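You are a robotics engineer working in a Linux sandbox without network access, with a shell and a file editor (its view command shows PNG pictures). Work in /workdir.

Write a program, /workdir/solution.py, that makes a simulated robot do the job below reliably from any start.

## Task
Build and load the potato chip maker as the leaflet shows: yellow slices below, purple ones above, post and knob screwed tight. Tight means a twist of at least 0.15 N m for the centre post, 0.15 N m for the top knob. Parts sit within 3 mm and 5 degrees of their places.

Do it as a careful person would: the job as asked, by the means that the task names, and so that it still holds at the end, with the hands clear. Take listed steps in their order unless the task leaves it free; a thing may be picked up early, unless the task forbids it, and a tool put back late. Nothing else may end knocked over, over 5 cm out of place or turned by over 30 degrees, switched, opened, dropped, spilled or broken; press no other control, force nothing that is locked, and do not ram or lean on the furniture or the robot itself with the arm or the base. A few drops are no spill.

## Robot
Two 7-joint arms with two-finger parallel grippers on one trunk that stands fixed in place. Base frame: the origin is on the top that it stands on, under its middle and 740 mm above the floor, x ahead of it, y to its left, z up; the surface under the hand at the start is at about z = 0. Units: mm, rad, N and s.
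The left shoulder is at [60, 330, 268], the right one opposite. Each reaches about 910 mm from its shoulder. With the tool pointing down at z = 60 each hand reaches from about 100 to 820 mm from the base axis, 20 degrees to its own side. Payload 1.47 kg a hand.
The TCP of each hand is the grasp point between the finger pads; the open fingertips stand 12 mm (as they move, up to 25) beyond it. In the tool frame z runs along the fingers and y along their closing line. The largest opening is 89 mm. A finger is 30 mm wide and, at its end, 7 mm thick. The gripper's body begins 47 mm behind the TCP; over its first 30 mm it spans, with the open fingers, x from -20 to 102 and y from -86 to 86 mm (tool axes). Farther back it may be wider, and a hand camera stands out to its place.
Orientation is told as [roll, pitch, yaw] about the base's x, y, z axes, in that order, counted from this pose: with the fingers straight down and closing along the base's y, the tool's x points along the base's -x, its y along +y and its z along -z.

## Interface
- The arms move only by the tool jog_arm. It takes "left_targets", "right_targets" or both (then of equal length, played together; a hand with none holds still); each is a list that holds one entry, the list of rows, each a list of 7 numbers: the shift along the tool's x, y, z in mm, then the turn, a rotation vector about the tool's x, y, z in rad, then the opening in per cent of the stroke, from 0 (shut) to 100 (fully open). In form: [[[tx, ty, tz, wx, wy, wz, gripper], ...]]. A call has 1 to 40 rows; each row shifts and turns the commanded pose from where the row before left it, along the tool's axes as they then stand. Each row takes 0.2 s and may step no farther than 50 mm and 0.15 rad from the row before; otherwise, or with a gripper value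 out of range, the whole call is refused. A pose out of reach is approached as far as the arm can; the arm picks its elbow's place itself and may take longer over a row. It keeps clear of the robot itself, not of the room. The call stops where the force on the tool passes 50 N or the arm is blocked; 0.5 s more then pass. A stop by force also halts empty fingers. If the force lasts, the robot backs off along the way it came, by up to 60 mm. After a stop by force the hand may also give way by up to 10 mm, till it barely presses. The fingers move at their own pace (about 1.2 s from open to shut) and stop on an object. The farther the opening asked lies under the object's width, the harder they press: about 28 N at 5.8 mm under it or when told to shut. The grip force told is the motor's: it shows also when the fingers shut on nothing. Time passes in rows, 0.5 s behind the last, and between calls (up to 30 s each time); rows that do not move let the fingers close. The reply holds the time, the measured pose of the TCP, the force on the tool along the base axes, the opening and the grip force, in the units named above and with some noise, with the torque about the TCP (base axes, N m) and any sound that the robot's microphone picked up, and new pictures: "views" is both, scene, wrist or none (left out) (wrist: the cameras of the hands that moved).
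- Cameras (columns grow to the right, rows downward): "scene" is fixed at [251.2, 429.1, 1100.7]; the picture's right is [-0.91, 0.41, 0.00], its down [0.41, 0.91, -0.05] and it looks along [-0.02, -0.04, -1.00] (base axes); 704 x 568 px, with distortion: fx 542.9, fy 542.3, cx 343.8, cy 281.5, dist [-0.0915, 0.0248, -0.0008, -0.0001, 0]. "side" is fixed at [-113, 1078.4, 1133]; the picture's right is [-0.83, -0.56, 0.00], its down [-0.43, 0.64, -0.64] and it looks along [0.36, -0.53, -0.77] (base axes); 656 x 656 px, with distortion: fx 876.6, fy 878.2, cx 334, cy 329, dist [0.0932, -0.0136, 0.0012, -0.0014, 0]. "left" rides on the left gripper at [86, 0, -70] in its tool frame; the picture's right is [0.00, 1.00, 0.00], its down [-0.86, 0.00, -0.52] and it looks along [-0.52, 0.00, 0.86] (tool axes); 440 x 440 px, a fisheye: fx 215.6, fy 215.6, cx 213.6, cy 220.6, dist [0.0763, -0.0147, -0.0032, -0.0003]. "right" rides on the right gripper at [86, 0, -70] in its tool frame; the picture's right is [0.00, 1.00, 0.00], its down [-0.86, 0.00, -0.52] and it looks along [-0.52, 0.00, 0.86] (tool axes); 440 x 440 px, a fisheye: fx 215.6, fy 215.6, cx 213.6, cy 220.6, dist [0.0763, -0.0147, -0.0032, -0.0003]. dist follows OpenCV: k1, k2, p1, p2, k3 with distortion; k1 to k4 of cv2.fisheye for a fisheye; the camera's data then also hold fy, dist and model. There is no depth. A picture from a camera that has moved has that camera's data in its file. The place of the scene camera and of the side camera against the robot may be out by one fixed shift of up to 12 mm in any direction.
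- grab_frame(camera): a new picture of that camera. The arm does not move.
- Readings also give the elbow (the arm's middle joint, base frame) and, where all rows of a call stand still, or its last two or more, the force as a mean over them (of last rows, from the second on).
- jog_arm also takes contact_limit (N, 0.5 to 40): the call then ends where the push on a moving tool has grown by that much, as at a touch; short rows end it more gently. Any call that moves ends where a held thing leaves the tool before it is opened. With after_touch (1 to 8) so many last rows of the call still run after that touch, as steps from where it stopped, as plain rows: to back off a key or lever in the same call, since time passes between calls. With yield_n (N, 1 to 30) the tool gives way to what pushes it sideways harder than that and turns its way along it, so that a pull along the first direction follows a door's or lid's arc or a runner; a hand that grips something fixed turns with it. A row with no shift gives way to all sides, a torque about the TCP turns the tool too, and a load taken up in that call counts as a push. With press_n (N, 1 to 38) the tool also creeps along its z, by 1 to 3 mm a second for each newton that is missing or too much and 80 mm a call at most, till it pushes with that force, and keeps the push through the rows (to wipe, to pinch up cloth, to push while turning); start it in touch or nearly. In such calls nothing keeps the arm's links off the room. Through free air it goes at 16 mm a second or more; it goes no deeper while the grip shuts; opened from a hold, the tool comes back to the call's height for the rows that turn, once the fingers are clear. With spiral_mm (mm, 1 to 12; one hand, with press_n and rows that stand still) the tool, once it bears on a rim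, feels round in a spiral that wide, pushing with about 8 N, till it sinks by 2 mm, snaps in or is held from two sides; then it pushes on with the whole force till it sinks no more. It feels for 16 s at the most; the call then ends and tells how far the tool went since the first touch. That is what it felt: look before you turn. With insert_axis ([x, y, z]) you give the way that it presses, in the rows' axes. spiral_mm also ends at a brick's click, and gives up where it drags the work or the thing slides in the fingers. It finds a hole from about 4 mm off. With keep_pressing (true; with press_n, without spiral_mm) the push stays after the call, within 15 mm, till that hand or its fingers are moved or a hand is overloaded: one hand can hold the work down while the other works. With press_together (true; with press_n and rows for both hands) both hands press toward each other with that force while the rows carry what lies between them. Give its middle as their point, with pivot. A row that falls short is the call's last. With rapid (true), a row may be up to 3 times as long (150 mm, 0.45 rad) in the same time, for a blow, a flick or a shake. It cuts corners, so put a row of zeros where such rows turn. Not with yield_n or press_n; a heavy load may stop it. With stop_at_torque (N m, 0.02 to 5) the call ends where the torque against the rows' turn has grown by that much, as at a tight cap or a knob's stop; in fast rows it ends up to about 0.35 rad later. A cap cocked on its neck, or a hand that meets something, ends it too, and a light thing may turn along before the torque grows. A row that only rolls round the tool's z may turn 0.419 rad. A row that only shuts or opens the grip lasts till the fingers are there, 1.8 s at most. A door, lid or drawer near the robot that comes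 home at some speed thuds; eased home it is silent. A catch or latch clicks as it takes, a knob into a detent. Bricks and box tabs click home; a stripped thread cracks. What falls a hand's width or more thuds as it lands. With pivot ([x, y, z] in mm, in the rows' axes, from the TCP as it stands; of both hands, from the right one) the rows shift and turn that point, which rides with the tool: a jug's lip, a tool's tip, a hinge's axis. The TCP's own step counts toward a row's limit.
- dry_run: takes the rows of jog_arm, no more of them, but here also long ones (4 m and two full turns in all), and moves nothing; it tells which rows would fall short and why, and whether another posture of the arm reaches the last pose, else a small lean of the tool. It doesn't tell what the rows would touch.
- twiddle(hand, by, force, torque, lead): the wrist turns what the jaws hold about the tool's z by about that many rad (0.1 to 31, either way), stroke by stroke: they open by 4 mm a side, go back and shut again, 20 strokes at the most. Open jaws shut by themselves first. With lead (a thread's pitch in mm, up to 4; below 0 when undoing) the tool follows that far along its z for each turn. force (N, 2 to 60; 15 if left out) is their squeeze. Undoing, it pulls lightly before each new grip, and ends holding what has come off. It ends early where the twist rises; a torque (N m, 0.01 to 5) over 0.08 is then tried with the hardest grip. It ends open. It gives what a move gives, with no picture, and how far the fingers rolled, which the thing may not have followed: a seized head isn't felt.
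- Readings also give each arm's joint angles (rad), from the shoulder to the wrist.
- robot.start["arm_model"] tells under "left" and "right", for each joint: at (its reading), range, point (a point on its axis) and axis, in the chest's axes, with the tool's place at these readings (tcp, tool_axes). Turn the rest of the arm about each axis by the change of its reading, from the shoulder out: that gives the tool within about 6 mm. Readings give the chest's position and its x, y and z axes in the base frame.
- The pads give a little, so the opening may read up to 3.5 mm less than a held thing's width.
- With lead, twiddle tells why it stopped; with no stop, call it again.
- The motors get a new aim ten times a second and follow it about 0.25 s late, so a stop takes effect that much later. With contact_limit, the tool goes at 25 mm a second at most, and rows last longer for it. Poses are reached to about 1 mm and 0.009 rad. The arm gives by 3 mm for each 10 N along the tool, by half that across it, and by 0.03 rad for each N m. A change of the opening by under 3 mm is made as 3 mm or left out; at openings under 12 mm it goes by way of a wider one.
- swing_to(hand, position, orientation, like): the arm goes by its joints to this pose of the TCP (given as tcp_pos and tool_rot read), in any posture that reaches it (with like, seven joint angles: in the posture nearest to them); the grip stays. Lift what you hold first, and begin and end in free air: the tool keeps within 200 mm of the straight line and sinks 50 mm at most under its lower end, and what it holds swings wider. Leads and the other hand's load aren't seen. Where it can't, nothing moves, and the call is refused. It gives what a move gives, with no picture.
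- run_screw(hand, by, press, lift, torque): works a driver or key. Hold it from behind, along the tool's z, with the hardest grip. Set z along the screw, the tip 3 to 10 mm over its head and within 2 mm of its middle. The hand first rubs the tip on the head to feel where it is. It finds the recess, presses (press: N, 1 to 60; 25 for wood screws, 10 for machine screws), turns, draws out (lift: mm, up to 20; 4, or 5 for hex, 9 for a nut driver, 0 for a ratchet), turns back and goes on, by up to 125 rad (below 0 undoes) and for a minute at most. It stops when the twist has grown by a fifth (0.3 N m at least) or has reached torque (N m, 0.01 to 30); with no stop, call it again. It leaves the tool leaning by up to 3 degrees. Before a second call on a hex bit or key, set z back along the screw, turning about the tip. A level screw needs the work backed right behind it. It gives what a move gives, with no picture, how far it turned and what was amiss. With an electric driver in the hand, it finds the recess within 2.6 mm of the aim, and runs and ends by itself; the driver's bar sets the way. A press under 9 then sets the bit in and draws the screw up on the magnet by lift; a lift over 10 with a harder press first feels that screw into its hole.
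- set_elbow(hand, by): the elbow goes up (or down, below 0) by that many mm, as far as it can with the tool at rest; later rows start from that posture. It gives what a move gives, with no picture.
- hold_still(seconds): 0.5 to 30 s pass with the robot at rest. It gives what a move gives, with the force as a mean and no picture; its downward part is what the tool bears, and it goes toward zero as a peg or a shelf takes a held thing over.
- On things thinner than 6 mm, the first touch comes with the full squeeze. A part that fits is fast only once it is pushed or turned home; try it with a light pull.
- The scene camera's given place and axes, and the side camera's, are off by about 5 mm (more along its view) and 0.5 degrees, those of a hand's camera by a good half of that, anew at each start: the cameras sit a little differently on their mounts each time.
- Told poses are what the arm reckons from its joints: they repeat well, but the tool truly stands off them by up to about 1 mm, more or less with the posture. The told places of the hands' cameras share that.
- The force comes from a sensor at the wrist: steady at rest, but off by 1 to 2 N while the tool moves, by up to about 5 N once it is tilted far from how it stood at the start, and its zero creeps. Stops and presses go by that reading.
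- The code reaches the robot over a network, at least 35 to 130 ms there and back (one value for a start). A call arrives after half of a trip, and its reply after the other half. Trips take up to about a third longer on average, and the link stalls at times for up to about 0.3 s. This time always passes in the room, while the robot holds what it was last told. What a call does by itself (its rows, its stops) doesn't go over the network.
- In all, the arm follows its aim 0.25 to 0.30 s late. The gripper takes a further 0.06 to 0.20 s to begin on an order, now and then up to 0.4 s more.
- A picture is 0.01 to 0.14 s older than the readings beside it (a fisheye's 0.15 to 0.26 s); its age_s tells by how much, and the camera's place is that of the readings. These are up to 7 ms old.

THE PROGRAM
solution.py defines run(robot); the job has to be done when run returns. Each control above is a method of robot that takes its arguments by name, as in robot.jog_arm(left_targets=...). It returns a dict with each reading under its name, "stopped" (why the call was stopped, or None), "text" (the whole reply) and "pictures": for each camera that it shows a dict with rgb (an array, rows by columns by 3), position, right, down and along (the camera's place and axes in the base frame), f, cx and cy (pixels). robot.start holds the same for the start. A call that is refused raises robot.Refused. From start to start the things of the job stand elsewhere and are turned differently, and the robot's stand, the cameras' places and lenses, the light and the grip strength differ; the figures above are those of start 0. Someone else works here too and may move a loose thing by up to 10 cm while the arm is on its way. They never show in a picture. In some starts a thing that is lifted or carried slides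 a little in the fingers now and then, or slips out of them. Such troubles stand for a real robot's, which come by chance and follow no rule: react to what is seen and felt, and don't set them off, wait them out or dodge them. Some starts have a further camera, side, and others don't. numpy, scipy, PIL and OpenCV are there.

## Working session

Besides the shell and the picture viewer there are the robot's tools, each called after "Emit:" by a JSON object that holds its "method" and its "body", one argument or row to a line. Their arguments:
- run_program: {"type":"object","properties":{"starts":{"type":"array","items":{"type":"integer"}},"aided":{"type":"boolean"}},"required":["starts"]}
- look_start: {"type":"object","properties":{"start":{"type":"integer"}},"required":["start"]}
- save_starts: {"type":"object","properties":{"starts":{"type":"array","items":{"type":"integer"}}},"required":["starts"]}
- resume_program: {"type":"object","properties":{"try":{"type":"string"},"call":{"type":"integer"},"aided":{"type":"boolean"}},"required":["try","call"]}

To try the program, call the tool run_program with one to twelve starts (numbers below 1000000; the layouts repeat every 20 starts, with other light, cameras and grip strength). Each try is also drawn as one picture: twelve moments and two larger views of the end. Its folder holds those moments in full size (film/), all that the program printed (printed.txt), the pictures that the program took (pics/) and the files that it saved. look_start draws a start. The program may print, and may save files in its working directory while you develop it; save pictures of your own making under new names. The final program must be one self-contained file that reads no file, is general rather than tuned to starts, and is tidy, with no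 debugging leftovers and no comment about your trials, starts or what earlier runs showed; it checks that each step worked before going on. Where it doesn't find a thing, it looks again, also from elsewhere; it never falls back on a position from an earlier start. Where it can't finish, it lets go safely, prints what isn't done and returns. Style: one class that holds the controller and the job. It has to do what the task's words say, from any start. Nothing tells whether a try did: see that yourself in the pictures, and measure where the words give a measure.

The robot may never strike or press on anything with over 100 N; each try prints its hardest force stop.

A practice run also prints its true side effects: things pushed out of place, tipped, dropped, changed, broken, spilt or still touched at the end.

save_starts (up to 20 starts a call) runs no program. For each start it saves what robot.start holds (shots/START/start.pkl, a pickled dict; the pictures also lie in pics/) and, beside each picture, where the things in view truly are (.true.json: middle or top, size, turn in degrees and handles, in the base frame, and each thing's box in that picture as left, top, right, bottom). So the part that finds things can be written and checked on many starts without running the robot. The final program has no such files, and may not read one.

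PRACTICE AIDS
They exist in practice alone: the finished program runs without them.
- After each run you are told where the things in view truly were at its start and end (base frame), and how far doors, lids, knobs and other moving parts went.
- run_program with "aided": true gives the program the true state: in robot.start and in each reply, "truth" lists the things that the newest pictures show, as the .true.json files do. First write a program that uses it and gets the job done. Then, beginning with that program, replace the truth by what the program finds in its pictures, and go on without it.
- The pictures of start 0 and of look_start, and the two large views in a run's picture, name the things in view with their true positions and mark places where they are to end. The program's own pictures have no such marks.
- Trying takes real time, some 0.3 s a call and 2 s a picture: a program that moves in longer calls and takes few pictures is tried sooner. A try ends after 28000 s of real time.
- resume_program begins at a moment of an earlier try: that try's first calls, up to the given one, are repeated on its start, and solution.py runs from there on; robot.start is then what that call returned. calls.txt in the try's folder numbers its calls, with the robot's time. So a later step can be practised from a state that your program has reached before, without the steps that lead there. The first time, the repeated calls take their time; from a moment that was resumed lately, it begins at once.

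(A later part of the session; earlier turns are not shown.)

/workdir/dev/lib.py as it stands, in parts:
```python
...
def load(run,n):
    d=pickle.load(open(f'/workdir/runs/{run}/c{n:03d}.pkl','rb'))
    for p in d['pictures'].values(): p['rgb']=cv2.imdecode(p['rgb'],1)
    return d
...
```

```bash
cd /workdir/dev; for f in p4_dev.py mk.sh res.py sw.py ev.sh lat.py lib.py w1.py x3.py x4.py inh.py; do echo "=== $f"; cat $f; done; ls ../runs | tail -40
```

```text
=== p4_dev.py


# ---- development wrapper (not part of the final program)
import pickle, time, traceback, json
class Spy:
    def __init__(s, robot):
        s.r = robot; s.start = robot.start; s.Refused = robot.Refused; s.n = 0; s.f = open('log.txt', 'w', buffering=1); s.t = 0; s.npic = 0; s.watch = None; s.tr = {}
    def __getattr__(s, name):
        def call(**k):
            s.n += 1
            try: d = getattr(s.r, name)(**k)
            except s.Refused as e:
                print(f'[{s.n}] REFUSED', name, e, file=s.f); raise
            s.t = d.get('time', s.t)
            extra = {a: b for a, b in d.items() if not a.startswith(('left', 'right', 'chest', 'stopped ', 'stops so', 'head')) and a not in ('text', 'pictures', 'time', 'truth', 'taken') and b}
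            if extra: print(f'[{s.n} {s.t}]   {name}', str(extra).replace('''; the commanded pose now lies on the row's line, as far along as the tool got''', '')[:300], file=s.f)
            if d.get('pictures'):
                e = dict(d); e['pictures'] = {c: dict(p, rgb=cv2.imencode('.png', p['rgb'])[1]) for c, p in d['pictures'].items()}
                pickle.dump(e, open(f'c{s.n:03d}.pkl', 'wb'))
                for t in d.get('truth') or []:
                    key = (t['name'], tuple(t['centre']), t.get('yaw'))
                    if False:
                        s.tr[key] = 1; print('      truth', t['name'], t['centre'], t.get('yaw'), t.get('tilt'), file=s.f)
            if s.watch: s.watch(s, name, k, d)
            return d
        return call
def run(robot):
    spy = Spy(robot); np.set_printoptions(suppress=True, precision=2, linewidth=250)
    def log(self, *w):
        if str(w[0]) in ('STEP','slice down'): pickle.dump({k: v for k, v in self.__dict__.items() if k not in ('robot', 'state') and not callable(v)}, open(f's{spy.n:03d}.pkl', 'wb'))
        print(f'[{spy.n} {spy.t}]', *[round(x, 2) if isinstance(x, float) else x for x in w], file=spy.f)
    ChipMaker.log = log
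    job = ChipMaker(spy)
    if 'dev_hook' in globals(): dev_hook(job)
    try: job.run()
    except Exception: traceback.print_exc(file=spy.f); print('CRASH', traceback.format_exc()[-300:])
    print('cpu', round(time.process_time()), file=spy.f)
=== mk.sh
#!/bin/sh
cd /workdir/dev; cat p1_head.py p2_vis.py p3_job.py p4_dev.py $1 > ../solution.py; python3 -m py_compile ../solution.py
=== res.py
# res.py run call "step what" [nsteps] [extra hook file defining dev_more(job)]
import sys,base64,os
run,call,step=sys.argv[1:4]; n=int(sys.argv[4]) if len(sys.argv)>4 else 99
blob=base64.b64encode(open(f'/workdir/runs/{run}/s{int(call):03d}.pkl','rb').read()).decode()
t=f'''
def dev_hook(job):
    import base64
    job.__dict__.update(pickle.loads(base64.b64decode("{blob}")))
    plan=job.plan(); i=[f"{{p[-2].__name__}} {{p[-1]}}" for p in plan].index("{step}")
    job.plan=lambda: plan[i:i+{n}]
    if 'dev_more' in globals(): dev_more(job)
'''+(open(sys.argv[5]).read() if len(sys.argv)>5 else '')
open('/workdir/dev/_res.py','w').write(t); os.system('/workdir/dev/mk.sh _res.py')
=== sw.py
import re
class Src:
    def __init__(s,f): s.f='/workdir/dev/'+f; s.t=open(s.f).read()
    def span(s,name):
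        m=re.search(r'^    def %s\(.*?(?=\n    def |\n    # ---|\n\ndef run)'%name,s.t,re.S|re.M) or re.search(r'^def %s\(.*?(?=\n\n\S|\Z)'%name,s.t,re.S|re.M)
        return m.start(),m.end()
    def swap(s,name,new):
        a,b=s.span(name); s.t=s.t[:a]+(new.strip('\n')+'\n' if new else '')+(s.t[b:] if new else s.t[b:].lstrip('\n')); s.save()
    def after(s,name,new):
        a,b=s.span(name); s.t=s.t[:b]+('\n' if s.t[a]==' ' else '\n\n')+new.strip('\n')+'\n'+s.t[b:]; s.save()
    def rep(s,a,b,n=1):
        assert s.t.count(a)==n,(a,s.t.count(a)); s.t=s.t.replace(a,b); s.save()
    def save(s): open(s.f,'w').write(s.t)
H,V,J=Src('p1_head.py'),Src('p2_vis.py'),Src('p3_job.py')
=== ev.sh
#!/bin/sh
cd /workdir; date; for d in runs/$1_*; do echo $d; grep -E "SETBACK|again|short|Error|sound|REFUSED|posture|hardest|blocked$2" $d/log.txt | cut -c1-200 | head -${3:-14}; done
=== lat.py
from lib import *
import sys
for run in sys.argv[1:]:
    run=run.split('/')[-1]
    ns=[int(f[-7:-4]) for f in sorted(glob.glob(f'/workdir/runs/{run}/c*.pkl'))]
    H={}
    for n in ns:
        T=pickle.load(open(f'/workdir/runs/{run}/c{n:03d}.pkl','rb')).get('truth') or []
        di=[t for t in T if 'dish' in t['name']]
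        if not di: continue
        for rg in [t for t in T if 'ring' in t['name'] and flat(np.subtract(t['centre'],di[0]['centre']))<5 and min(abs(t['centre'][2]-19),abs(t['centre'][2]-95))<2]:
            for t in T:
                o=np.subtract(t['centre'],rg['centre'])
                if 'slice' in t['name'] and flat(o)<70 and 14<o[2]<18:
                    a=bearing(o)-np.radians(rg['yaw']); k=int(round(a/SIXTH))%6
                    H.setdefault((t['name'][0],k),[]).append((n,flat(o)-50,50*wrap(a,SIXTH),t['tilt']))
    print(run)
    for key,h in H.items():
        h=np.array(h); out=[h[0]]
        for x in h[1:]:
            if abs(x[2]-out[-1][2])>1.3 or abs(x[3]-out[-1][3])>2: out.append(x)
        print(' ',key,' | '.join('%d: r%.1f l%.1f t%d'%tuple(x) for x in out),'  end lat %.1f'%h[-3:,2].mean())
=== lib.py
import pickle,json,glob,time
exec(open('/workdir/dev/p1_head.py').read()+open('/workdir/dev/p2_vis.py').read())
np.set_printoptions(suppress=True,precision=2,linewidth=220)
def calib(pic):
    told=told_pose(pic); tool=compose(told,invert(CAMERA)); f=fit_fingers(make_view(pic,told),tool)
    return compose(invert(f.pose),told),f.match
def hview(pic,mount,width):
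    tool=compose(told_pose(pic),invert(CAMERA)); v=make_view(pic,compose(tool,mount)); hide_hand(v,tool,width); v.tool=tool; return v
def pk(f):
    d=pickle.load(open(f,'rb')); h,p=list(d['pictures'].items())[0]; return p,d['last'].get(h+'_width'),d
def truth(s):
    T={}
    for f in glob.glob(f'/workdir/shots/{s}/pics/*.true.json'):
        for t in json.load(open(f))['things']: T[(t['name'],tuple(t['centre']))]=t
    return list(T.values())
def draw(v,items,sc=2):
    im=v.rgb.copy(); im[v.free==0]*=0.6; im=cv2.resize(im.astype(np.uint8),None,fx=sc,fy=sc,interpolation=cv2.INTER_CUBIC)
    for ol,pose in items:
        for P,T,t in ol(apply(invert(pose),v.pose[0])):
            if len(P):
                for u in project(v,apply(pose,P)): cv2.circle(im,tuple(np.round((u+.5)*sc-.5).astype(int).tolist()),1,(255,0,0),-1)
    return im[...,::-1]
def tile(ims,cols,name):
    ims=list(ims)
    while len(ims)%cols: ims.append(ims[0]*0)
    cv2.imwrite(f'/workdir/v/{name}.png',np.vstack([np.hstack(ims[i:i+cols]) for i in range(0,len(ims),cols)]))
def load(run,n):
    d=pickle.load(open(f'/workdir/runs/{run}/c{n:03d}.pkl','rb'))
    for p in d['pictures'].values(): p['rgb']=cv2.imdecode(p['rgb'],1)
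    return d
def toolof(d,h): return np.array(d[h+'_tcp_pos'],float),Rotation.from_euler('xyz',d[h+'_tool_rot']).as_matrix()@DOWN
_m={}
def rview(run,n):
    d=load(run,n); h=list(d['pictures'])[0]
    if (run,h) not in _m:
        for f in sorted(glob.glob(f'/workdir/runs/{run}/c*.pkl')):
            c=load(run,int(f[-7:-4]))
            if h in c['pictures']: break
        p=c['pictures'][h]; told=told_pose(p); _m[run,h]=compose(invert(fit_fingers(make_view(p,told),toolof(c,h)).pose),told)
    t=toolof(d,h); v=make_view(d['pictures'][h],compose(t,_m[run,h])); hide_hand(v,t,d[h+'_width']); v.tool=t; v.d=d; v.hand=h
    return v
def tr(v,name): return [t for t in v.d['truth'] if name in t['name']]
=== w1.py

def dev_more(job):
    def watch(s,name,k,d):
        h='left' if 'left_targets' in k or k.get('hand')=='left' else 'right'
        T=s.r.grab_frame(camera=h)['truth']; rg=[t for t in T if 'ring' in t['name'] and t['centre'][2]==19]; di=[t for t in T if 'dish' in t['name']]
        if not rg or not di: return
        rg=rg[0]; out={}
        for t in T:
            o=np.subtract(t['centre'],rg['centre'])
            if 'slice' in t['name'] and flat(o)<70:
                a=bearing(o)-np.radians(rg['yaw']); out[int(round(a/SIXTH))%6]='%2.0f/%d'%(50*wrap(a,SIXTH),t['tilt'])
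        rows=np.array(k.get(h+'_targets',[[[0]*7]])[0])
        print(f'[{s.n}]',rows[:,:6].sum(0).round(1)[[0,1,2,5]],d[h+'_width'],'F',d[h+'_contact_force'],di[0]['centre'][:2],di[0]['yaw'],di[0]['tilt'],'|',*[out.get(i,'  - ') for i in range(6)],file=s.f)
    job.robot.watch=watch
=== x3.py

def dev_more(job):
    def go():
        L=job.log; job.survey_rack(); job.take_slice('yellow')
        job.go('left',(np.array([380.,90,110]),turned([0.5,0,0])@tool_axes(np.pi))); job.let_go(100); job.robot.hold_still(seconds=2)
        for yaw in (np.pi-0.9,np.pi+0.9):
            job.opening['right']=STROKE; job.go('right',(np.array([350.,90,230]),tool_axes(yaw+0.8))); job.look('right')
        T=lambda:[t for t in job.state['truth'] if 'yellow' in t['name'] and t['centre'][1]<400]
        L(T()); c=np.array(T()[0]['centre']); c[2]=T()[0]['foot_top_z'][0]+1.5
        h,o='right','left'; job.opening[h]=52
        g=(c+(tip_length(44)-1.2)*UP,tool_axes(np.pi+0.8)); job.go(h,raised(g,40)); job.look(h); job.settle(h,raised(g,8))
        L('feel',job.feel(h,raised(g,-4),3,1.0),job.state[h+'_contact_force'])
        job.jog(h,[[0,0,-1.4,0,0,0]]); L(job.tool(h)[0]-g[0],job.state[h+'_contact_force'])
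        job.set_fingers(h,0); L('width',job.width(h),job.tool(h)[0]-g[0],job.state[h+'_contact_force'],job.state[h+'_gripper_force'])
        job.held=SimpleNamespace(hand=h,kind='yellow',width=44,pose=(np.array([0,0,tip_length(44)-1.2]),np.array([[0,0,-1],[1,0,0],[0,-1,0.]])))
        job.rise(h,30); job.look(h); L(T())
        axes=tool_axes(np.pi/2,-np.pi/4); M=np.array([300.,0,300]); job.go(h,(M-axes@job.held.pose[0],axes)); job.look(h); L(T(),job.state[h+'_joint angles'])
        pose=compose(job.tool(h),job.held.pose); g=max(job.grasps('yellow',pose,(0,)),key=lambda g:g[1][0,0])
        job.opening[o]=18; job.unpark(o); job.set_fingers(o,18); job.swing(o,backed(g,70)); L(job.state[o+'_joint angles']); job.move(o,backed(g,30)); job.look(o)
        job.jog(o,job.steps(o,[g],4),contact_limit=3); L('miss',(job.tool(o)[0]-g[0])@g[1],job.state['text'][:300]); job.look(o)
        job.set_fingers(o,0); L('width',job.width(o),job.width(h),job.state[o+'_contact_force'])
        job.held=SimpleNamespace(hand=o,kind='yellow',width=3,pose=compose(invert(job.tool(o)),pose))
        job.set_fingers(h,60); job.move(h,backed(job.tool(h),80)); job.look(o); L(T(),apply(invert(job.tool(o)),T()[0]['centre']))
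        job.put_slice(0)
    job.plan=lambda:[(lambda w:go(),0)]
    job.recover=lambda:1/0
=== x4.py

def dev_more(job):
    def go():
        L=job.log; h='right'; job.parked={'left'}; job.opening[h]=50
        job.unpark('left'); job.opening['left']=STROKE; job.swing('left',(np.array([170.,330-50,200]),tool_axes(-0.6,0.6)))
        T=lambda:[t for t in job.state['truth'] if 'yellow' in t['name'] and t['centre'][1]<400]
        for to in (40,39,38,37,36,35,34):
            job.look(h); c=np.array(T()[0]['centre']); c[2]=1.5
            g=(c+(tip_length(44)-1.2)*UP,tool_axes(np.pi+0.8)); job.settle(h,raised(g,8))
            left=job.feel(h,raised(g,-4),3,1.0)
            a=job.tool(h)[0]-g[0]; f=job.state[h+'_contact_force']
            job.set_fingers(h,to); job.look(h); L('try',to,a,f,'width',job.width(h),job.tool(h)[0]-g[0],job.state[h+'_contact_force'],job.state[h+'_gripper_force'],T()[0]['centre'],T()[0]['tilt'])
            job.jog(h,[[0,0,-4,0,0,0]]*5); job.look(h); L('   up',job.width(h),job.state[h+'_gripper_force'],T()[0]['centre'],T()[0]['tilt'],apply(invert(job.tool(h)),T()[0]['centre']))
            if T()[0]['centre'][2]>8: break
            job.jog(h,[[0,0,9,0,0,0]]*1); job.set_fingers(h,50); job.jog(h,[[0,0,-10,0,0,0]]*2)
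    job.run=go
=== inh.py
from lib import *
import sys
ims=[]
for run in sys.argv[1:]:
    run=run.split('/')[-1]; out=[]
    for f in sorted(glob.glob(f'/workdir/runs/{run}/c*.pkl')):
        n=int(f[-7:-4]); d=pickle.load(open(f,'rb')); h=list(d['pictures'])[0]
        if d[h+'_gripper_force']>10:
            tool=toolof(d,h)
            for t in d['truth']:
                p=apply(invert(tool),t['centre'])
                if flat(p)<15 and 0<p[2]<45: out.append('%s%d(%.0f,%.0f)'%(t['name'][0],n,p[0],p[2]))
    print(run,*out)
002_start4
003_start4
004_start4
005_start18
005_start4
005_start8
005_start9
006_start0
006_start4
007_start4
008_start4
009_start0
009_start1
009_start2
009_start3
009_start5
009_start6
009_start7
009_start8
010_start10
010_start115
010_start12
010_start17
010_start23
010_start26
010_start42
010_start9
011_start26
012_start10
012_start115
012_start12
012_start23
013_start12
014_start12
015_start12
016_start12
017_start12
```

View /workdir/start0/pics/000_scene.png

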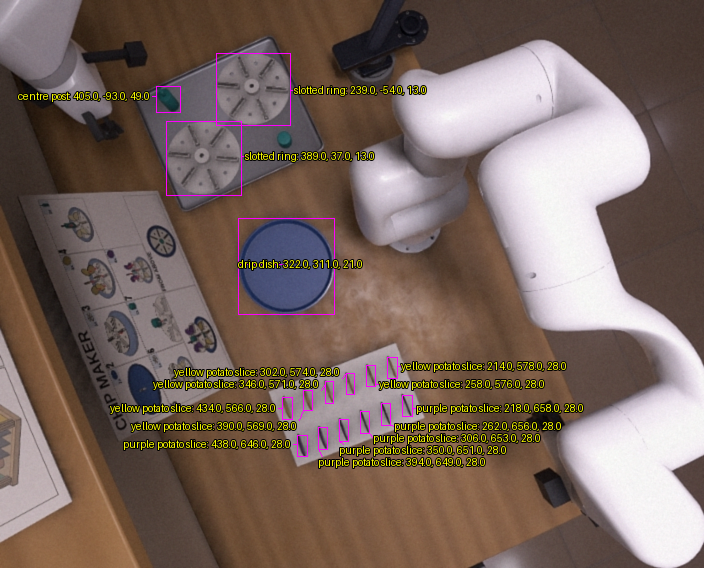

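```bash
cd /workdir; ls; ls runs/012_start12 | head -20; ls runs/012_start12/film; cut -c1-220 runs/012_start12/log.txt | head -120
```

```text
__pycache__
dev
pics
runs
shots
solution.py
start0
v
c001.pkl
c002.pkl
c006.pkl
c009.pkl
c019.pkl
c024.pkl
c028.pkl
c031.pkl
c033.pkl
c036.pkl
c044.pkl
c052.pkl
c060.pkl
c069.pkl
c078.pkl
c086.pkl
c094.pkl
c103.pkl
c114.pkl
c125.pkl
00_0s.png
01_36s.png
02_59s.png
03_92s.png
04_131s.png
05_165s.png
06_229s.png
07_287s.png
08_396s.png
09_548s.png
10_613s.png
11_716s.png
[0 0] STEP calibrate left
[1 0.8] calibrate left 0.99
[1 0.8] STEP calibrate right
[2 1.7] calibrate right 0.95
[2 1.7] STEP put_ring 0
[6 13.2] search dish [(array([326. , 285.4,  -0.9]), 1.0, 0.94)]
[6 13.2] tints [(0.0, -0.0), (-0.0, 0.0), (0.0, -0.0), (0.0, -0.0), (0.0, -0.0), (0.08, -0.04), (-0.01, 0.01), (-0.01, 0.01), (0.0, 0.0), (0.0, -0.0), (0.0, -0.0), (0.09, -0.05)]
[6 13.2] search rack []
[6 13.2] search ring [(array([ 424.6, -128.6,    2.6]), 1.0, 0.98), (array([ 264.1, -201.3,    3.1]), 1.0, 0.96)]
[6 13.2] search post [(array([ 424.8, -258.6,    3. ]), 0.87, 0.99)]
[6 13.2] search knob [(array([265.6, -69.2,   3. ]), 1.0, 1.0)]
[9 18.1] confirm ring [ 426.7 -128.     4.3] 23.2 0.86 0.87
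[13 22.5] grab ring left miss [-0.1  0.5  0. ] [0.852, 0.63, 0.049, 1.737, -0.038, 0.775, -0.251]
[14 23.9] width 28.8 21.9 [0.1, 0.0, 0.2]
[19 30.4] still 0.91
[19 30.4] in hand ring [ 0.4 -0.  -0.1] [ 0.2 -0.4 -0.1] 0.74 0.91
[19 30.4] confirm dish [327.2 284.6   0. ] 0.0 0.38 0.88
[21 34.4] ring down 0.18 [0.4, 0.3, 1.3]
[24 37.6] see ring 0 [327.4 284.2  10.4] 80.9 0.88 0.92 0.82
[24 37.6] STEP load 0
[28 42.1] confirm dish [326.7 284.8  -0. ] 0.0 1.0 0.99
[28 42.1] see ring 0 [327.5 284.2  10. ] 80.8 1.0 0.87 0.79
[28 42.1] leans {0: None, 1: None, 2: None, 3: None, 4: None, 5: None}
[31 45.3] tints [(0.06, -0.03), (0.09, -0.05), (0.1, -0.07), (0.11, -0.09), (0.13, -0.11), (0.13, -0.13), None, None, (-0.04, 0.07), (-0.06, 0.09), (-0.09, 0.11), (-0.11, 0.12)]
[31 45.3] search rack [(array([344.1, 594.2,   0.9]), 0.9, 0.89)]
[31 45.3] search ring []
[33 48.7] confirm rack [343.3 594.7  -0. ] 84.2 0.99 1.0
[33 48.7] stock yyyyyypppppp
[36 53.0] confirm rack [345.6 595.8  -0.2] 84.2 0.6 0.69
[36 53.0] slice yellow [ 0.5  0.3 -0. ] 1.0 0.91
[38 56.4] grab yellow left miss [ 0.3  0.1 -0.7] [-0.517, 0.218, 0.012, 2.327, -0.005, 0.6, 0.962]
[39 58.0] width 2.5 19.1 [0.1, -0.2, 0.0]
[44 63.5] see ring 0 [327.4 282.8  10.4] 80.9 0.62 0.96 0.91
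[46 66.8] slice down 0 -0.53 slid -0.25 [-0.  -0.1  0.5] [0.2, 0.0, 0.1]
[52 75.5] confirm rack [345.3 595.8  -0.3] 84.1 0.71 0.69
[52 75.5] slice yellow [ 0.4  0.1 -0. ] 1.0 0.91
[54 78.9] grab yellow left miss [ 0.4  0.5 -0.5] [-0.497, 0.124, -0.066, 2.456, 0.019, 0.565, 0.888]
[55 80.4] width 2.5 18.6 [0.2, -0.1, -0.1]
[60 87.2] see ring 0 [327.7 284.4  10. ] 80.9 1.0 0.87 0.77
[63 91.3] slice down 1 0.17 slid 0.5 [-0.1 -0.4 -0.2] [-0.2, 0.0, 0.2]
[69 100.1] confirm rack [345.2 595.4  -0.3] 84.2 0.86 0.68
[69 100.1] slice yellow [ 0.3  0.  -0. ] 1.0 0.91
[72 104.4] grab yellow left miss [0.9 0.7 0.2] [-0.538, 0.028, -0.098, 2.581, 0.007, 0.529, 0.831]
[73 106.0] width 2.5 18.1 [0.1, -0.1, 0.0]
[78 112.7] see ring 0 [327.5 283.8   9.9] 80.7 1.0 0.85 0.77
[80 116.1] slice down 2 -0.6 slid 0.25 [-0.4 -0.   0.6] [0.0, -0.2, -0.1]
[86 123.8] confirm rack [345.2 595.5  -0.7] 84.2 0.97 0.67
[86 123.8] slice yellow [-0.1  0.1 -0. ] 1.0 0.85
[88 127.1] grab yellow left miss [-0.1  0.1 -0.4] [-0.651, -0.063, -0.07, 2.691, -0.021, 0.517, 0.768]
[89 128.5] width 2.5 18.2 [0.2, 0.0, 0.0]
[94 135.6] see ring 0 [328.7 285.   10.1] 80.8 0.61 0.77 0.67
[97 139.7] slice down 3 -0.61 slid 1.0 [-0.4  0.5  0.6] [-0.5, 0.2, 1.1]
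[103 148.8] confirm rack [345.2 595.4  -0.6] 84.3 0.99 0.68
[103 148.8] slice yellow [ 0.   0.2 -0. ] 1.0 0.88
[108 154.6] grab yellow left miss [-0.2  0.1 -0.2] [-0.714, -0.152, -0.115, 2.787, -0.042, 0.508, 0.679]
[109 156.1] width 2.5 18.3 [-0.1, -0.2, -0.1]
[114 162.5] see ring 0 [327.4 285.1  10.1] 80.9 0.59 0.75 0.73
[119 168.2] slice down 4 0.02 slid 0.5 [-0.7 -0.3 -0. ] [-0.1, 0.0, 0.1]
[125 175.8] confirm rack [344.9 595.5  -0.5] 84.3 0.92 0.69
[125 175.8] slice yellow [ 0.1  0.1 -0. ] 1.0 0.91
[129 180.7] grab yellow left miss [-0.2 -0.8 -0.2] [-0.859, -0.241, -0.094, 2.875, -0.049, 0.506, 0.555]
[130 182.3] width 2.5 18.8 [-0.1, -0.1, 0.0]
[135 188.4] see ring 0 [327.2 284.2  10.1] 81.0 0.59 0.81 0.72
[137 191.7] slice down 5 -0.31 slid 0.25 [ 0.2 -0.1  0.3] [0.3, -0.2, -0.1]
[143 199.3] confirm dish [326.7 285.1  -0.1] 0.0 1.0 1.0
[143 199.3] see ring 0 [327.8 285.   10. ] 81.2 1.0 0.82 0.73
[143 199.3] leans {0: -0.017453292519943295, 1: -0.026179938779914945, 2: 0.02617993877991494, 3: 0.03490658503988659, 4: 0.0174532925199433, 5: -0.017453292519943295}
[143 199.3] STEP set_on_thread post
[154 218.6] confirm post [ 425.7 -259.8    3.1] 0.0 1.0 0.92
[156 222.0] grab post right miss [-0.1 -0.3 -0.6] [0.155, 0.002, 0.033, 2.599, -0.002, 0.538, 0.19]
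[157 223.6] width 26.7 21.8 [-0.4, -0.2, -0.1]
[162 229.9] still 0.69
[162 229.9] in hand post [-1.1  0.  -0.5] [0.1 2.5 0. ] 0.68 0.85
[162 229.9] confirm dish [327.9 284.3   0.3] 0.0 0.76 0.89
[165 234.1]   jog_arm {'stopped': "stopped in row 9 (right hand): the force on the tool changed by as much as was asked"}
[165 234.1] on thread 8.63 [-1.2, -3.3, 0.3] [0.15, 0.03, 0.03]
[167 237.4] STEP screw_down post
[174 249.7] confirm dish [326.3 285.3   0. ] 0.0 1.0 0.81
[174 249.7] stands [326.22 285.13  36.25] 1.0 0.86
[177 256.0] centre 0.03 0.82
[179 259.6] centre 1.07 0.86
[182 262.7] grip [-0.1   0.14 -0.19] [-0.05 -0.3  -0.1 ] [-0.1, -0.1, 0.4]
[183 266.1] stroke 3.14 [327.18 284.63  34.75] [-2.4, 0.2, 5.9] [0.02, 0.04, 0.02] [0.424, -0.475, -0.293, 2.904, -0.208, 0.709, -1.421]
[187 272.1] grip [-0.54  0.02  0.02] [ 0.9  -0.06  0.2 ] [0.9, 2.0, 0.0]
[188 275.5] stroke 3.14 [327.4  284.7   33.25] [-2.6, 1.3, 6.0] [0.02, 0.05, 0.04] [0.407, -0.468, -0.278, 2.909, -0.194, 0.695, -1.436]
[195 284.1] grip [ 0.85 -0.35  0.11] [-0.08  0.12 -0.1 ] [0.6, -0.4, 0.2]
[196 287.4] stroke 3.15 [327.17 284.03  31.75] [-3.5, -3.2, 6.2] [0.01, 0.09, 0.03] [0.393, -0.461, -0.262, 2.909, -0.175, 0.689, -1.457]
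[200 293.5] grip [-0.51  0.12  0.31] [-0.13 -0.18  0.2 ] [0.5, 0.2, 0.5]
[201 296.9] stroke 3.14 [327.41 284.76  30.25] [0.4, 3.7, 2.6] [0.22, -0.05, 0.04] [0.37, -0.45, -0.234, 2.913, -0.168, 0.675, -1.45]
[207 304.9] grip [ 0.42 -0.18 -0.09] [ 0.03  0.2  -0.1 ] [0.7, -0.3, 0.0]
[208 313.5] stroke 3.14 [326.92 282.65  28.75] [-3.7, -7.6, 9.8] [-0.22, 0.22, 0.04] [0.37, -0.449, -0.23, 2.915, -0.154, 0.668, -1.459]
[212 319.8] grip [0.06 0.07 0.21] [-0.03 -0.2   0.  ] [0.1, -0.3, 0.1]
[213 328.3] stroke 3.14 [328.19 284.39  28.  ] [-3.0, 7.9, 12.6] [0.08, 0.14, 0.04] [0.36, -0.44, -0.218, 2.918, -0.164, 0.656, -1.447]
[217 335.1] grip [ 0.15 -0.32  0.16] [0.15 0.28 0.2 ] [1.4, 0.1, 0.2]
[218 336.2]   jog_arm {'stopped': 'stopped in row 3 (left hand): the torque grew by the amount asked; the commanded pose is now the measured one'}
[218 336.2] stroke 0.11 [328.43 284.52  28.  ] [-0.9, -0.5, 1.5] [0.03, -0.04, 0.0] [-0.168, -0.452, 0.391, 2.904, 0.267, 0.681, 1.264]
[225 344.4] grip [ 0.63  0.27 -0.14] [-0.15 -0.89  0.2 ] [-2.5, 0.3, 0.3]
[226 345.9]   jog_arm {'stopped': 'stopped in row 5 (left hand): the torque grew by the amount asked; the commanded pose is now the measured one'}
[226 345.9] stroke 0.07 [328. 285.  28.] [-1.4, 0.0, 1.1] [0.1, 0.31, -0.1] [-0.175, -0.459, 0.396, 2.908, 0.276, 0.682, 1.3]
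[229 349.5] confirm dish [326.9 281.9   0. ] 0.0 0.95 0.99
[229 349.5] stands [327.   282.1   27.79] 1.0 0.88
[230 350.3] see ring 0 [327.9 282.   10.3] 81.3 1.0 0.65 0.48
[230 350.3] confirm dish [327.  281.8   0. ] 0.0 0.95 0.99
[230 350.3] see ring again 0 [327.9 282.   10.3] 81.4 1.0 0.65 0.4
[230 350.3] STEP straighten 0
[234 356.4] confirm dish [326.8 283.8  -0.1] 0.0 1.0 0.99
[234 356.4] see ring 0 [328.1 283.6   9.8] 81.3 1.0 0.65 0.5
[234 356.4] leans {0: -0.02617993877991494, 1: -0.24434609527920614, 2: -0.22689280275926285, 3: 0.03490658503988659, 4: -0.008726646259971646, 5: -0.29670597283903605}
[234 356.4] righting 0 1
[238 360.6] see ring 0 [328.5 283.7  10.1] 81.3 1.0 0.63 0.49
[238 360.6] confirm dish [327.2 283.8   0.1] 0.0 0.94 1.0
[238 360.6] see ring again 0 [328.5 283.7  10.1] 81.4 1.0 0.63 0.27
[247 370.9] righting 0 2
[251 375.8] see ring 0 [327.8 283.    9.7] 81.2 1.0 0.62 0.49
[251 375.8] confirm dish [326.4 282.9   0.1] 0.0 0.94 0.99
[251 375.8] see ring again 0 [327.8 283.    9.8] 81.2 1.0 0.61 0.25
[256 383.0] righting 0 5
[260 388.6] see ring 0 [327.5 282.8  10.1] 82.1 0.68 0.63 0.41
[260 388.6] confirm dish [327.3 282.9   0. ] 0.0 0.76 0.88
[260 388.6] see ring again 0 [327.5 282.7  10.1] 82.1 0.68 0.62 0.44
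```

```bash
cd /workdir; for n in 009 010 011 012; do dev/ev.sh $n "" 6 | grep -v "see ring again"; done
```

```text
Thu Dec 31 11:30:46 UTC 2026
runs/009_start0
[190 370.3] again dish []
[190 370.3] SETBACK the dish is not where it was
[192 374.2] SETBACK the knob slipped out of the fingers
[210 413.0] SETBACK the knob is nowhere to be seen
runs/009_start1
[189 366.6] again dish []
[189 366.6] SETBACK the dish is not where it was
[191 370.7] SETBACK the knob slipped out of the fingers
[209 408.4] SETBACK the knob is nowhere to be seen
runs/009_start2
[198 389.8] again dish []
[198 389.8] SETBACK the dish is not where it was
[209 418.6] again dish []
[209 418.6] SETBACK the dish is not where it was
[220 447.7] again dish []
runs/009_start3
[129 230.1]   jog_arm {'stopped': "stopped in row 12 (left hand): the arm was blocked (arm near the robot's body); the commanded pose is now the measured one", 'stops so far': 1}
[156 281.9] again dish []
[156 281.9] SETBACK the dish is not where it was
[175 320.9] SETBACK the ring is nowhere to be seen
[191 355.4] SETBACK the ring is nowhere to be seen
runs/009_start5
[191 371.5] again dish [(array([280.9, 147.7,   0.2]), 0.83, 0.51)]
[198 383.9] again dish []
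[198 383.9] SETBACK the dish is not where it was
[212 422.7] again dish []
runs/009_start6
[205 390.5] again dish []
[205 390.5] SETBACK the dish is not where it was
[216 417.9] again dish []
[216 417.9] SETBACK the dish is not where it was
[227 444.9] again dish []
[227 444.9] SETBACK the dish is not where it was
runs/009_start7
[197 377.5] again dish []
[197 377.5] SETBACK the dish is not where it was
[208 404.7] again dish []
[208 404.7] SETBACK the dish is not where it was
[219 431.8] again dish []
[219 431.8] SETBACK the dish is not where it was
runs/009_start8
[191 383.1] again dish [(array([330.2,  -1.8,   0.4]), 0.82, 0.52)]
[197 395.0] again dish []
[197 395.0] SETBACK the dish is not where it was
[201 403.1] again dish []
[201 403.1] SETBACK the dish is not where it was
[205 411.7] again dish []
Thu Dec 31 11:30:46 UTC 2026
runs/010_start10
runs/010_start115
[386 596.7] SETBACK the purple slipped out of the fingers
runs/010_start12
[234 360.5] SETBACK the fingers missed the knob
[345 551.2] again rack [(array([344.8, 599.1,   0.3]), 0.82, 0.83)]
runs/010_start17
[19 36.1] SETBACK the ring slipped out of the fingers
runs/010_start23
runs/010_start26
[41 69.8] posture [ 1.05  0.01  0.    2.11 -0.    1.02 -0.59] [0.77, 0.009, 0.278, 2.115, -0.005, 1.016, -0.583]
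[60 96.2] posture [1.15 0.01 0.   2.12 0.   1.02 0.57] [0.888, 0.012, 0.269, 2.112, -0.003, 1.021, 0.565]
[316 522.8] posture [ 1.19  0.06  0.    2.05 -0.    1.03  1.04] [0.949, 0.063, 0.244, 2.053, -0.017, 1.028, 1.049]
runs/010_start42
[40 70.5] SETBACK the yellow slipped out of the fingers
[49 85.3] posture [ 0.83 -0.03  0.    2.16 -0.    1.01  1.46] [0.607, -0.03, 0.218, 2.157, 0.007, 1.012, 1.456]
[220 363.0] again ring [(array([ 323.4, -416.2,    4.4]), 1.0, 0.78)]
[321 541.9] posture [ 0.83 -0.02  0.    2.15  0.    1.01  1.47] [0.171, -0.234, 0.014, 2.363, -0.003, 1.007, -0.756]
[321 541.9] SETBACK the purple slipped out of the fingers
ValueError: min() iterable argument is empty
runs/010_start9
[220 362.4] posture [1.12 0.1  0.   2.   0.   1.04 1.57] [0.956, 0.106, 0.164, 1.998, -0.017, 1.038, 1.581]
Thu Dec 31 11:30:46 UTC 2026
runs/011_start26
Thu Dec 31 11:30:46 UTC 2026
runs/012_start10
[381 631.2] again dish []
[381 631.2] SETBACK the dish is not where it was
[385 638.9] again dish []
[385 638.9] SETBACK the dish is not where it was
[389 646.5] again dish []
runs/012_start115
[399 644.8] again dish []
[399 644.8] SETBACK the dish is not where it was
[403 650.2] again dish []
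runs/012_start12
[305 456.1] again knob [(array([ 221.4, -111.7,    3.1]), 1.0, 0.98)]
[307 460.8] posture [1.22 0.03 0.   2.09 0.   1.02 2.2 ] [0.99, 0.035, 0.232, 2.086, -0.007, 1.023, 2.203]
runs/012_start23
[317 482.0] SETBACK the knob did not go onto the thread
[416 678.3] again dish []
[416 678.3] SETBACK the dish is not where it was
```

```bash
cd /workdir; ls runs/010_start26 | grep -v pkl; cat runs/010_start26/printed.txt | head -20; for d in runs/009_* runs/010_* runs/012_*; do echo $d; cat $d/printed.txt | cut -c1-250 | head -5; done
```

```text
calls.txt
film
film.png
log.txt
pics
printed.txt
solution.py
runs/009_start0
Not done: set_on_thread knob
runs/009_start1
Not done: set_on_thread knob
runs/009_start2
Not done: set_on_thread knob
runs/009_start3
Not done: put_ring 1
runs/009_start5
Not done: screw_down knob
CRASH ine 645, in travel
    self.move(hand, *poses, goal)
    ~~~~~~~~~^^^^^^^^^^^^^^^^^^^^
  File "solution.py", line 607, in move
runs/009_start6
Not done: set_on_thread knob
runs/009_start7
Not done: set_on_thread knob
runs/009_start8
Not done: screw_down knob
runs/010_start10
runs/010_start115
runs/010_start12
runs/010_start17
runs/010_start23
runs/010_start26
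runs/010_start42
CRASH File "solution.py", line 962, in put_slice
    self.take_slice(colour)
    ~~~~~~~~~~~~~~~^^^^^^^^
  File "solution.py", line 943, in take_slice
    k = min((k for k in self.stock if self.stock[k] == colour), key=lambda k: -apply(rack, RACK_SLOTS[k])[0])
runs/010_start9
runs/012_start10
Not done: load 1
runs/012_start115
Not done: load 1
runs/012_start12
Not done: load 1
runs/012_start23
Not done: load 1
```

```bash
cd /workdir/dev; cat > stray.py <<'E'
from lib import *
import sys
for run,after,name in (('010_start115',380,'purple'),('010_start17',15,'ring'),('010_start42',36,'yellow'),('010_start42',316,'purple')):
    print(run,name); seen=set()
    for f in sorted(glob.glob(f'/workdir/runs/{run}/c*.pkl')):
        n=int(f[-7:-4])
        if n<after: continue
        d=pickle.load(open(f,'rb'))
        for t in d.get('truth') or []:
            if name in t['name'] and (t.get('tilt',0)>15 or name=='ring' and n<30):
                key=tuple(np.round(np.array(t['centre'])/5))
                if key not in seen: seen.add(key); print('  ',n,t)
E
python3 stray.py; grep -n -B6 -A6 "slipped" ../runs/010_start115/log.txt ../runs/010_start42/log.txt ../runs/010_start17/log.txt | cut -c1-230
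```

```text
010_start115 purple
010_start17 ring
   23 {'name': 'slotted ring', 'centre': [225.0, -593.0, 13.0], 'size': [152.0, 152.0, 18.0], 'yaw': -83.0, 'tilt': 0, 'foot_top_z': [4.0, 22.0]}
   23 {'name': 'slotted ring', 'centre': [363.0, -485.0, 13.0], 'size': [152.0, 152.0, 18.0], 'yaw': -81.0, 'tilt': 0, 'foot_top_z': [4.0, 22.0]}
010_start42 yellow
   43 {'name': 'yellow potato slice', 'centre': [436.0, 263.0, 28.0], 'size': [44.0, 3.0, 44.0], 'yaw': -85.0, 'tilt': 18, 'foot_top_z': [0.0, 56.0]}
   51 {'name': 'yellow potato slice', 'centre': [370.0, 1.0, 86.0], 'size': [44.0, 3.0, 44.0], 'yaw': 37.0, 'tilt': 18, 'foot_top_z': [58.0, 114.0]}
   138 {'name': 'yellow potato slice', 'centre': [370.0, -50.0, 84.0], 'size': [44.0, 3.0, 44.0], 'yaw': -23.0, 'tilt': 25, 'foot_top_z': [55.0, 114.0]}
   145 {'name': 'yellow potato slice', 'centre': [371.0, -51.0, 35.0], 'size': [44.0, 3.0, 44.0], 'yaw': -23.0, 'tilt': 22, 'foot_top_z': [6.0, 64.0]}
010_start42 purple
   324 {'name': 'purple potato slice', 'centre': [423.0, 274.0, 19.0], 'size': [44.0, 3.0, 44.0], 'yaw': -68.0, 'tilt': 90, 'foot_top_z': [18.0, 21.0]}
   388 {'name': 'purple potato slice', 'centre': [287.0, -65.0, 161.0], 'size': [44.0, 3.0, 44.0], 'yaw': 37.0, 'tilt': 25, 'foot_top_z': [132.0, 190.0]}
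   395 {'name': 'purple potato slice', 'centre': [287.0, -65.0, 111.0], 'size': [44.0, 3.0, 44.0], 'yaw': 37.0, 'tilt': 23, 'foot_top_z': [82.0, 140.0]}
   407 {'name': 'purple potato slice', 'centre': [334.0, -85.0, 162.0], 'size': [44.0, 3.0, 44.0], 'yaw': 98.0, 'tilt': 35, 'foot_top_z': [131.0, 192.0]}
   412 {'name': 'purple potato slice', 'centre': [334.0, -85.0, 111.0], 'size': [44.0, 3.0, 44.0], 'yaw': 98.0, 'tilt': 37, 'foot_top_z': [80.0, 142.0]}
../runs/010_start115/log.txt-215-[378 584.0] STEP put_slice 1
../runs/010_start115/log.txt-216-[382 590.6] confirm rack [348.1 642.6   0.1] 83.2 0.78 0.8
../runs/010_start115/log.txt-217-[382 590.6] slice purple [ 0.1 -0.2 -0. ] [-0.   0.   0.1] 1.0 0.8 {'yellow': -0.017361052334308624, 'purple': 0.08643306791782379}
../runs/010_start115/log.txt-218-[384 593.6] grab purple left miss [ 0.2 -0.1 -1. ] [-1.068, 0.117, -0.033, 2.47, -0.005, 0.552, 0.351]
../runs/010_start115/log.txt-219-[385 595.2] width 2.3 21.2 [0.3, 0.2, 0.2]
../runs/010_start115/log.txt-220-[386 596.7]   jog_arm {'stopped': 'stopped in row 3 (left hand): the held thing left the tool; the commanded pose is now the measured one'}
../runs/010_start115/log.txt:221:[386 596.7] SETBACK the purple slipped out of the fingers
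../runs/010_start115/log.txt-222-[387 598.1] STEP put_slice 1
../runs/010_start115/log.txt-223-[389 600.2] confirm rack [348.  642.7   0.6] 83.1 0.78 0.8
../runs/010_start115/log.txt-224-[389 600.2] slice purple [ 0.2 -0.1 -0. ] [ 0.  -0.   0.1] 1.0 0.8 {'yellow': -0.014111857861280441, 'purple': 0.08402116596698761}
../runs/010_start115/log.txt-225-[393 604.8] grab purple left miss [-0.  -0.1 -0.3] [-1.045, 0.117, -0.059, 2.466, 0.016, 0.559, 0.33]
../runs/010_start115/log.txt-226-[394 606.4] width 2.3 20.6 [0.3, 0.3, 0.2]
../runs/010_start115/log.txt-227-[399 612.4] see ring 1 [346.  322.7  86. ] 99.4 0.63 0.65 0.54
--
../runs/010_start42/log.txt-30-[29 49.5] STEP put_slice 0
../runs/010_start42/log.txt-31-[36 64.5] confirm rack [323.6 297.7   0.4] 94.9 0.78 0.77
../runs/010_start42/log.txt-32-[36 64.5] slice yellow [-0.5  0.2 -0. ] [0.1 0.  0. ] 1.0 0.97 {'yellow': 0.10263301432132721, 'purple': -0.0076849255710840225}
../runs/010_start42/log.txt-33-[38 67.6] grab yellow left miss [ 0.3  0.1 -0.6] [0.199, 0.042, -0.033, 2.566, 0.007, 0.532, -1.325]
../runs/010_start42/log.txt-34-[39 69.2] width 2.4 23.7 [0.1, -0.1, -0.1]
../runs/010_start42/log.txt-35-[40 70.5]   jog_arm {'stopped': 'stopped in row 2 (left hand): the held thing left the tool; the commanded pose is now the measured one'}
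../runs/010_start42/log.txt:36:[40 70.5] SETBACK the yellow slipped out of the fingers
../runs/010_start42/log.txt-37-[41 71.9] STEP put_slice 0
../runs/010_start42/log.txt-38-[43 74.2] confirm rack [323.5 297.8   0.4] 95.0 0.79 0.73
../runs/010_start42/log.txt-39-[43 74.2] slice yellow [-0.2  0.6 -0. ] [ 0.1  0.  -0. ] 1.0 0.69 {'yellow': 0.0913095697760582, 'purple': -0.002580345142632723}
../runs/010_start42/log.txt-40-[45 77.3] grab yellow left miss [-1.1  0.3 -0.4] [0.199, 0.04, -0.033, 2.566, 0.002, 0.539, -1.319]
../runs/010_start42/log.txt-41-[46 78.9] width 2.4 24.3 [1.1, 0.0, -0.2]
../runs/010_start42/log.txt-42-[49 85.3] posture [ 0.83 -0.03  0.    2.16 -0.    1.01  1.46] [0.607, -0.03, 0.218, 2.157, 0.007, 1.012, 1.456]
--
../runs/010_start42/log.txt-177-[314 531.5] confirm rack [323.4 296.5   0.6] 94.7 0.86 0.81
../runs/010_start42/log.txt-178-[314 531.5] slice purple [-0.1  0.4 -0. ] [-0.  0.  0.] 1.0 0.94 {'yellow': -0.02385656349360943, 'purple': 0.09129085391759872}
../runs/010_start42/log.txt-179-[317 535.5] grab purple left miss [ 0.7  0.3 -0.4] [0.009, 0.01, -0.051, 2.606, -0.002, 0.525, -1.525]
../runs/010_start42/log.txt-180-[318 537.1] width 2.4 24.2 [0.2, -0.3, 0.2]
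../runs/010_start42/log.txt-181-[321 541.9]   swing_to {'stopped': 'stopped (left hand): the held thing left the tool; the commanded pose is now the measured one', 'heard': 'thud'}
../runs/010_start42/log.txt-182-[321 541.9] posture [ 0.83 -0.02  0.    2.15  0.    1.01  1.47] [0.171, -0.234, 0.014, 2.363, -0.003, 1.007, -0.756]
../runs/010_start42/log.txt:183:[321 541.9] SETBACK the purple slipped out of the fingers
../runs/010_start42/log.txt-184-[321 541.9] STEP put_slice 1
../runs/010_start42/log.txt-185-[324 545.8] confirm rack [323.2 296.5   0.7] 94.6 0.97 0.8
../runs/010_start42/log.txt-186-[324 545.8] slice purple [-0.   0.1  0. ] [-0.   0.   0.1] 1.0 1.0 {'yellow': -0.0423477366566658, 'purple': 0.09442347288131714}
../runs/010_start42/log.txt-187-[327 549.7] grab purple left miss [-0.1 -0.2 -0.9] [-0.005, -0.124, -0.031, 2.763, -0.012, 0.499, -1.513]
../runs/010_start42/log.txt-188-[328 551.4] width 2.4 24.4 [0.2, -0.1, 0.0]
../runs/010_start42/log.txt-189-[333 559.9] see ring 1 [327.2 -34.1  86.4] 36.9 0.69 0.94 1.0
--
../runs/010_start17/log.txt-17-[11 25.1] search post [(array([ 393.8, -612.9,    3. ]), 1.0, 0.99)]
../runs/010_start17/log.txt-18-[11 25.1] search knob [(array([ 194.2, -465.2,    3. ]), 1.0, 1.0)]
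../runs/010_start17/log.txt-19-[14 29.4] confirm ring [ 363.1 -485.     3.7] -23.2 0.85 0.84
../runs/010_start17/log.txt-20-[16 32.8] grab ring right miss [-0.4 -0.5 -0.4] [-0.456, -0.007, -0.019, 2.717, 0.0, 0.433, 0.45]
../runs/010_start17/log.txt-21-[17 34.2] width 28.8 28.1 [0.1, 0.3, 0.6]
../runs/010_start17/log.txt-22-[19 36.1]   jog_arm {'stopped': 'stopped in row 1 (right hand): the held thing left the tool; the commanded pose is now the measured one'}
../runs/010_start17/log.txt:23:[19 36.1] SETBACK the ring slipped out of the fingers
../runs/010_start17/log.txt-24-[20 37.6] STEP put_ring 0
../runs/010_start17/log.txt-25-      truth slotted ring [363.0, -485.0, 13.0] -81.0 0
../runs/010_start17/log.txt-26-[23 41.0] search ring [(array([ 362.7, -484.5,    3.5]), 1.0, 0.94), (array([ 224.7, -593.7,    2.9]), 1.0, 0.89)]
../runs/010_start17/log.txt-27-[26 45.3] confirm ring [ 362.5 -484.     3.9] -20.4 0.84 0.83
../runs/010_start17/log.txt-28-[28 48.4] grab ring right miss [-0.5  0.5  0.4] [-0.449, -0.016, -0.023, 2.721, 0.01, 0.436, 0.396]
../runs/010_start17/log.txt-29-[29 49.9] width 28.8 27.4 [0.1, 0.5, 0.2]
```

```bash
cd /workdir; grep -E "^ *(38[3-7])\b" runs/010_start115/calls.txt | cut -c1-400; grep -E "^ *(3[7-9]|4[01]|319|32[0-2])\b" runs/010_start42/calls.txt | cut -c1-400; grep -E "^ *(1[6-9])\b" runs/010_start17/calls.txt | cut -c1-400; nproc; free -g; df -h /workdir | tail -1
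```

```text
383 591.5 s jog_arm
384 593.6 s jog_arm
385 595.2 s jog_arm
386 596.7 s jog_arm
387 598.1 s jog_arm
37 65.3 s jog_arm
38 67.6 s jog_arm
39 69.2 s jog_arm
40 70.5 s jog_arm
41 71.9 s jog_arm
319 538.5 s jog_arm
320 539.8 s jog_arm
321 541.9 s swing_to
322 543.7 s swing_to
16 32.8 s jog_arm
17 34.2 s jog_arm
18 35.5 s jog_arm
19 36.1 s jog_arm
2
               total        used        free      shared  buff/cache   available
Mem:               3           0           3           0           0           3
Swap:              0           0           0
/dev/vda        252G  2.5G   79G   3% /
```

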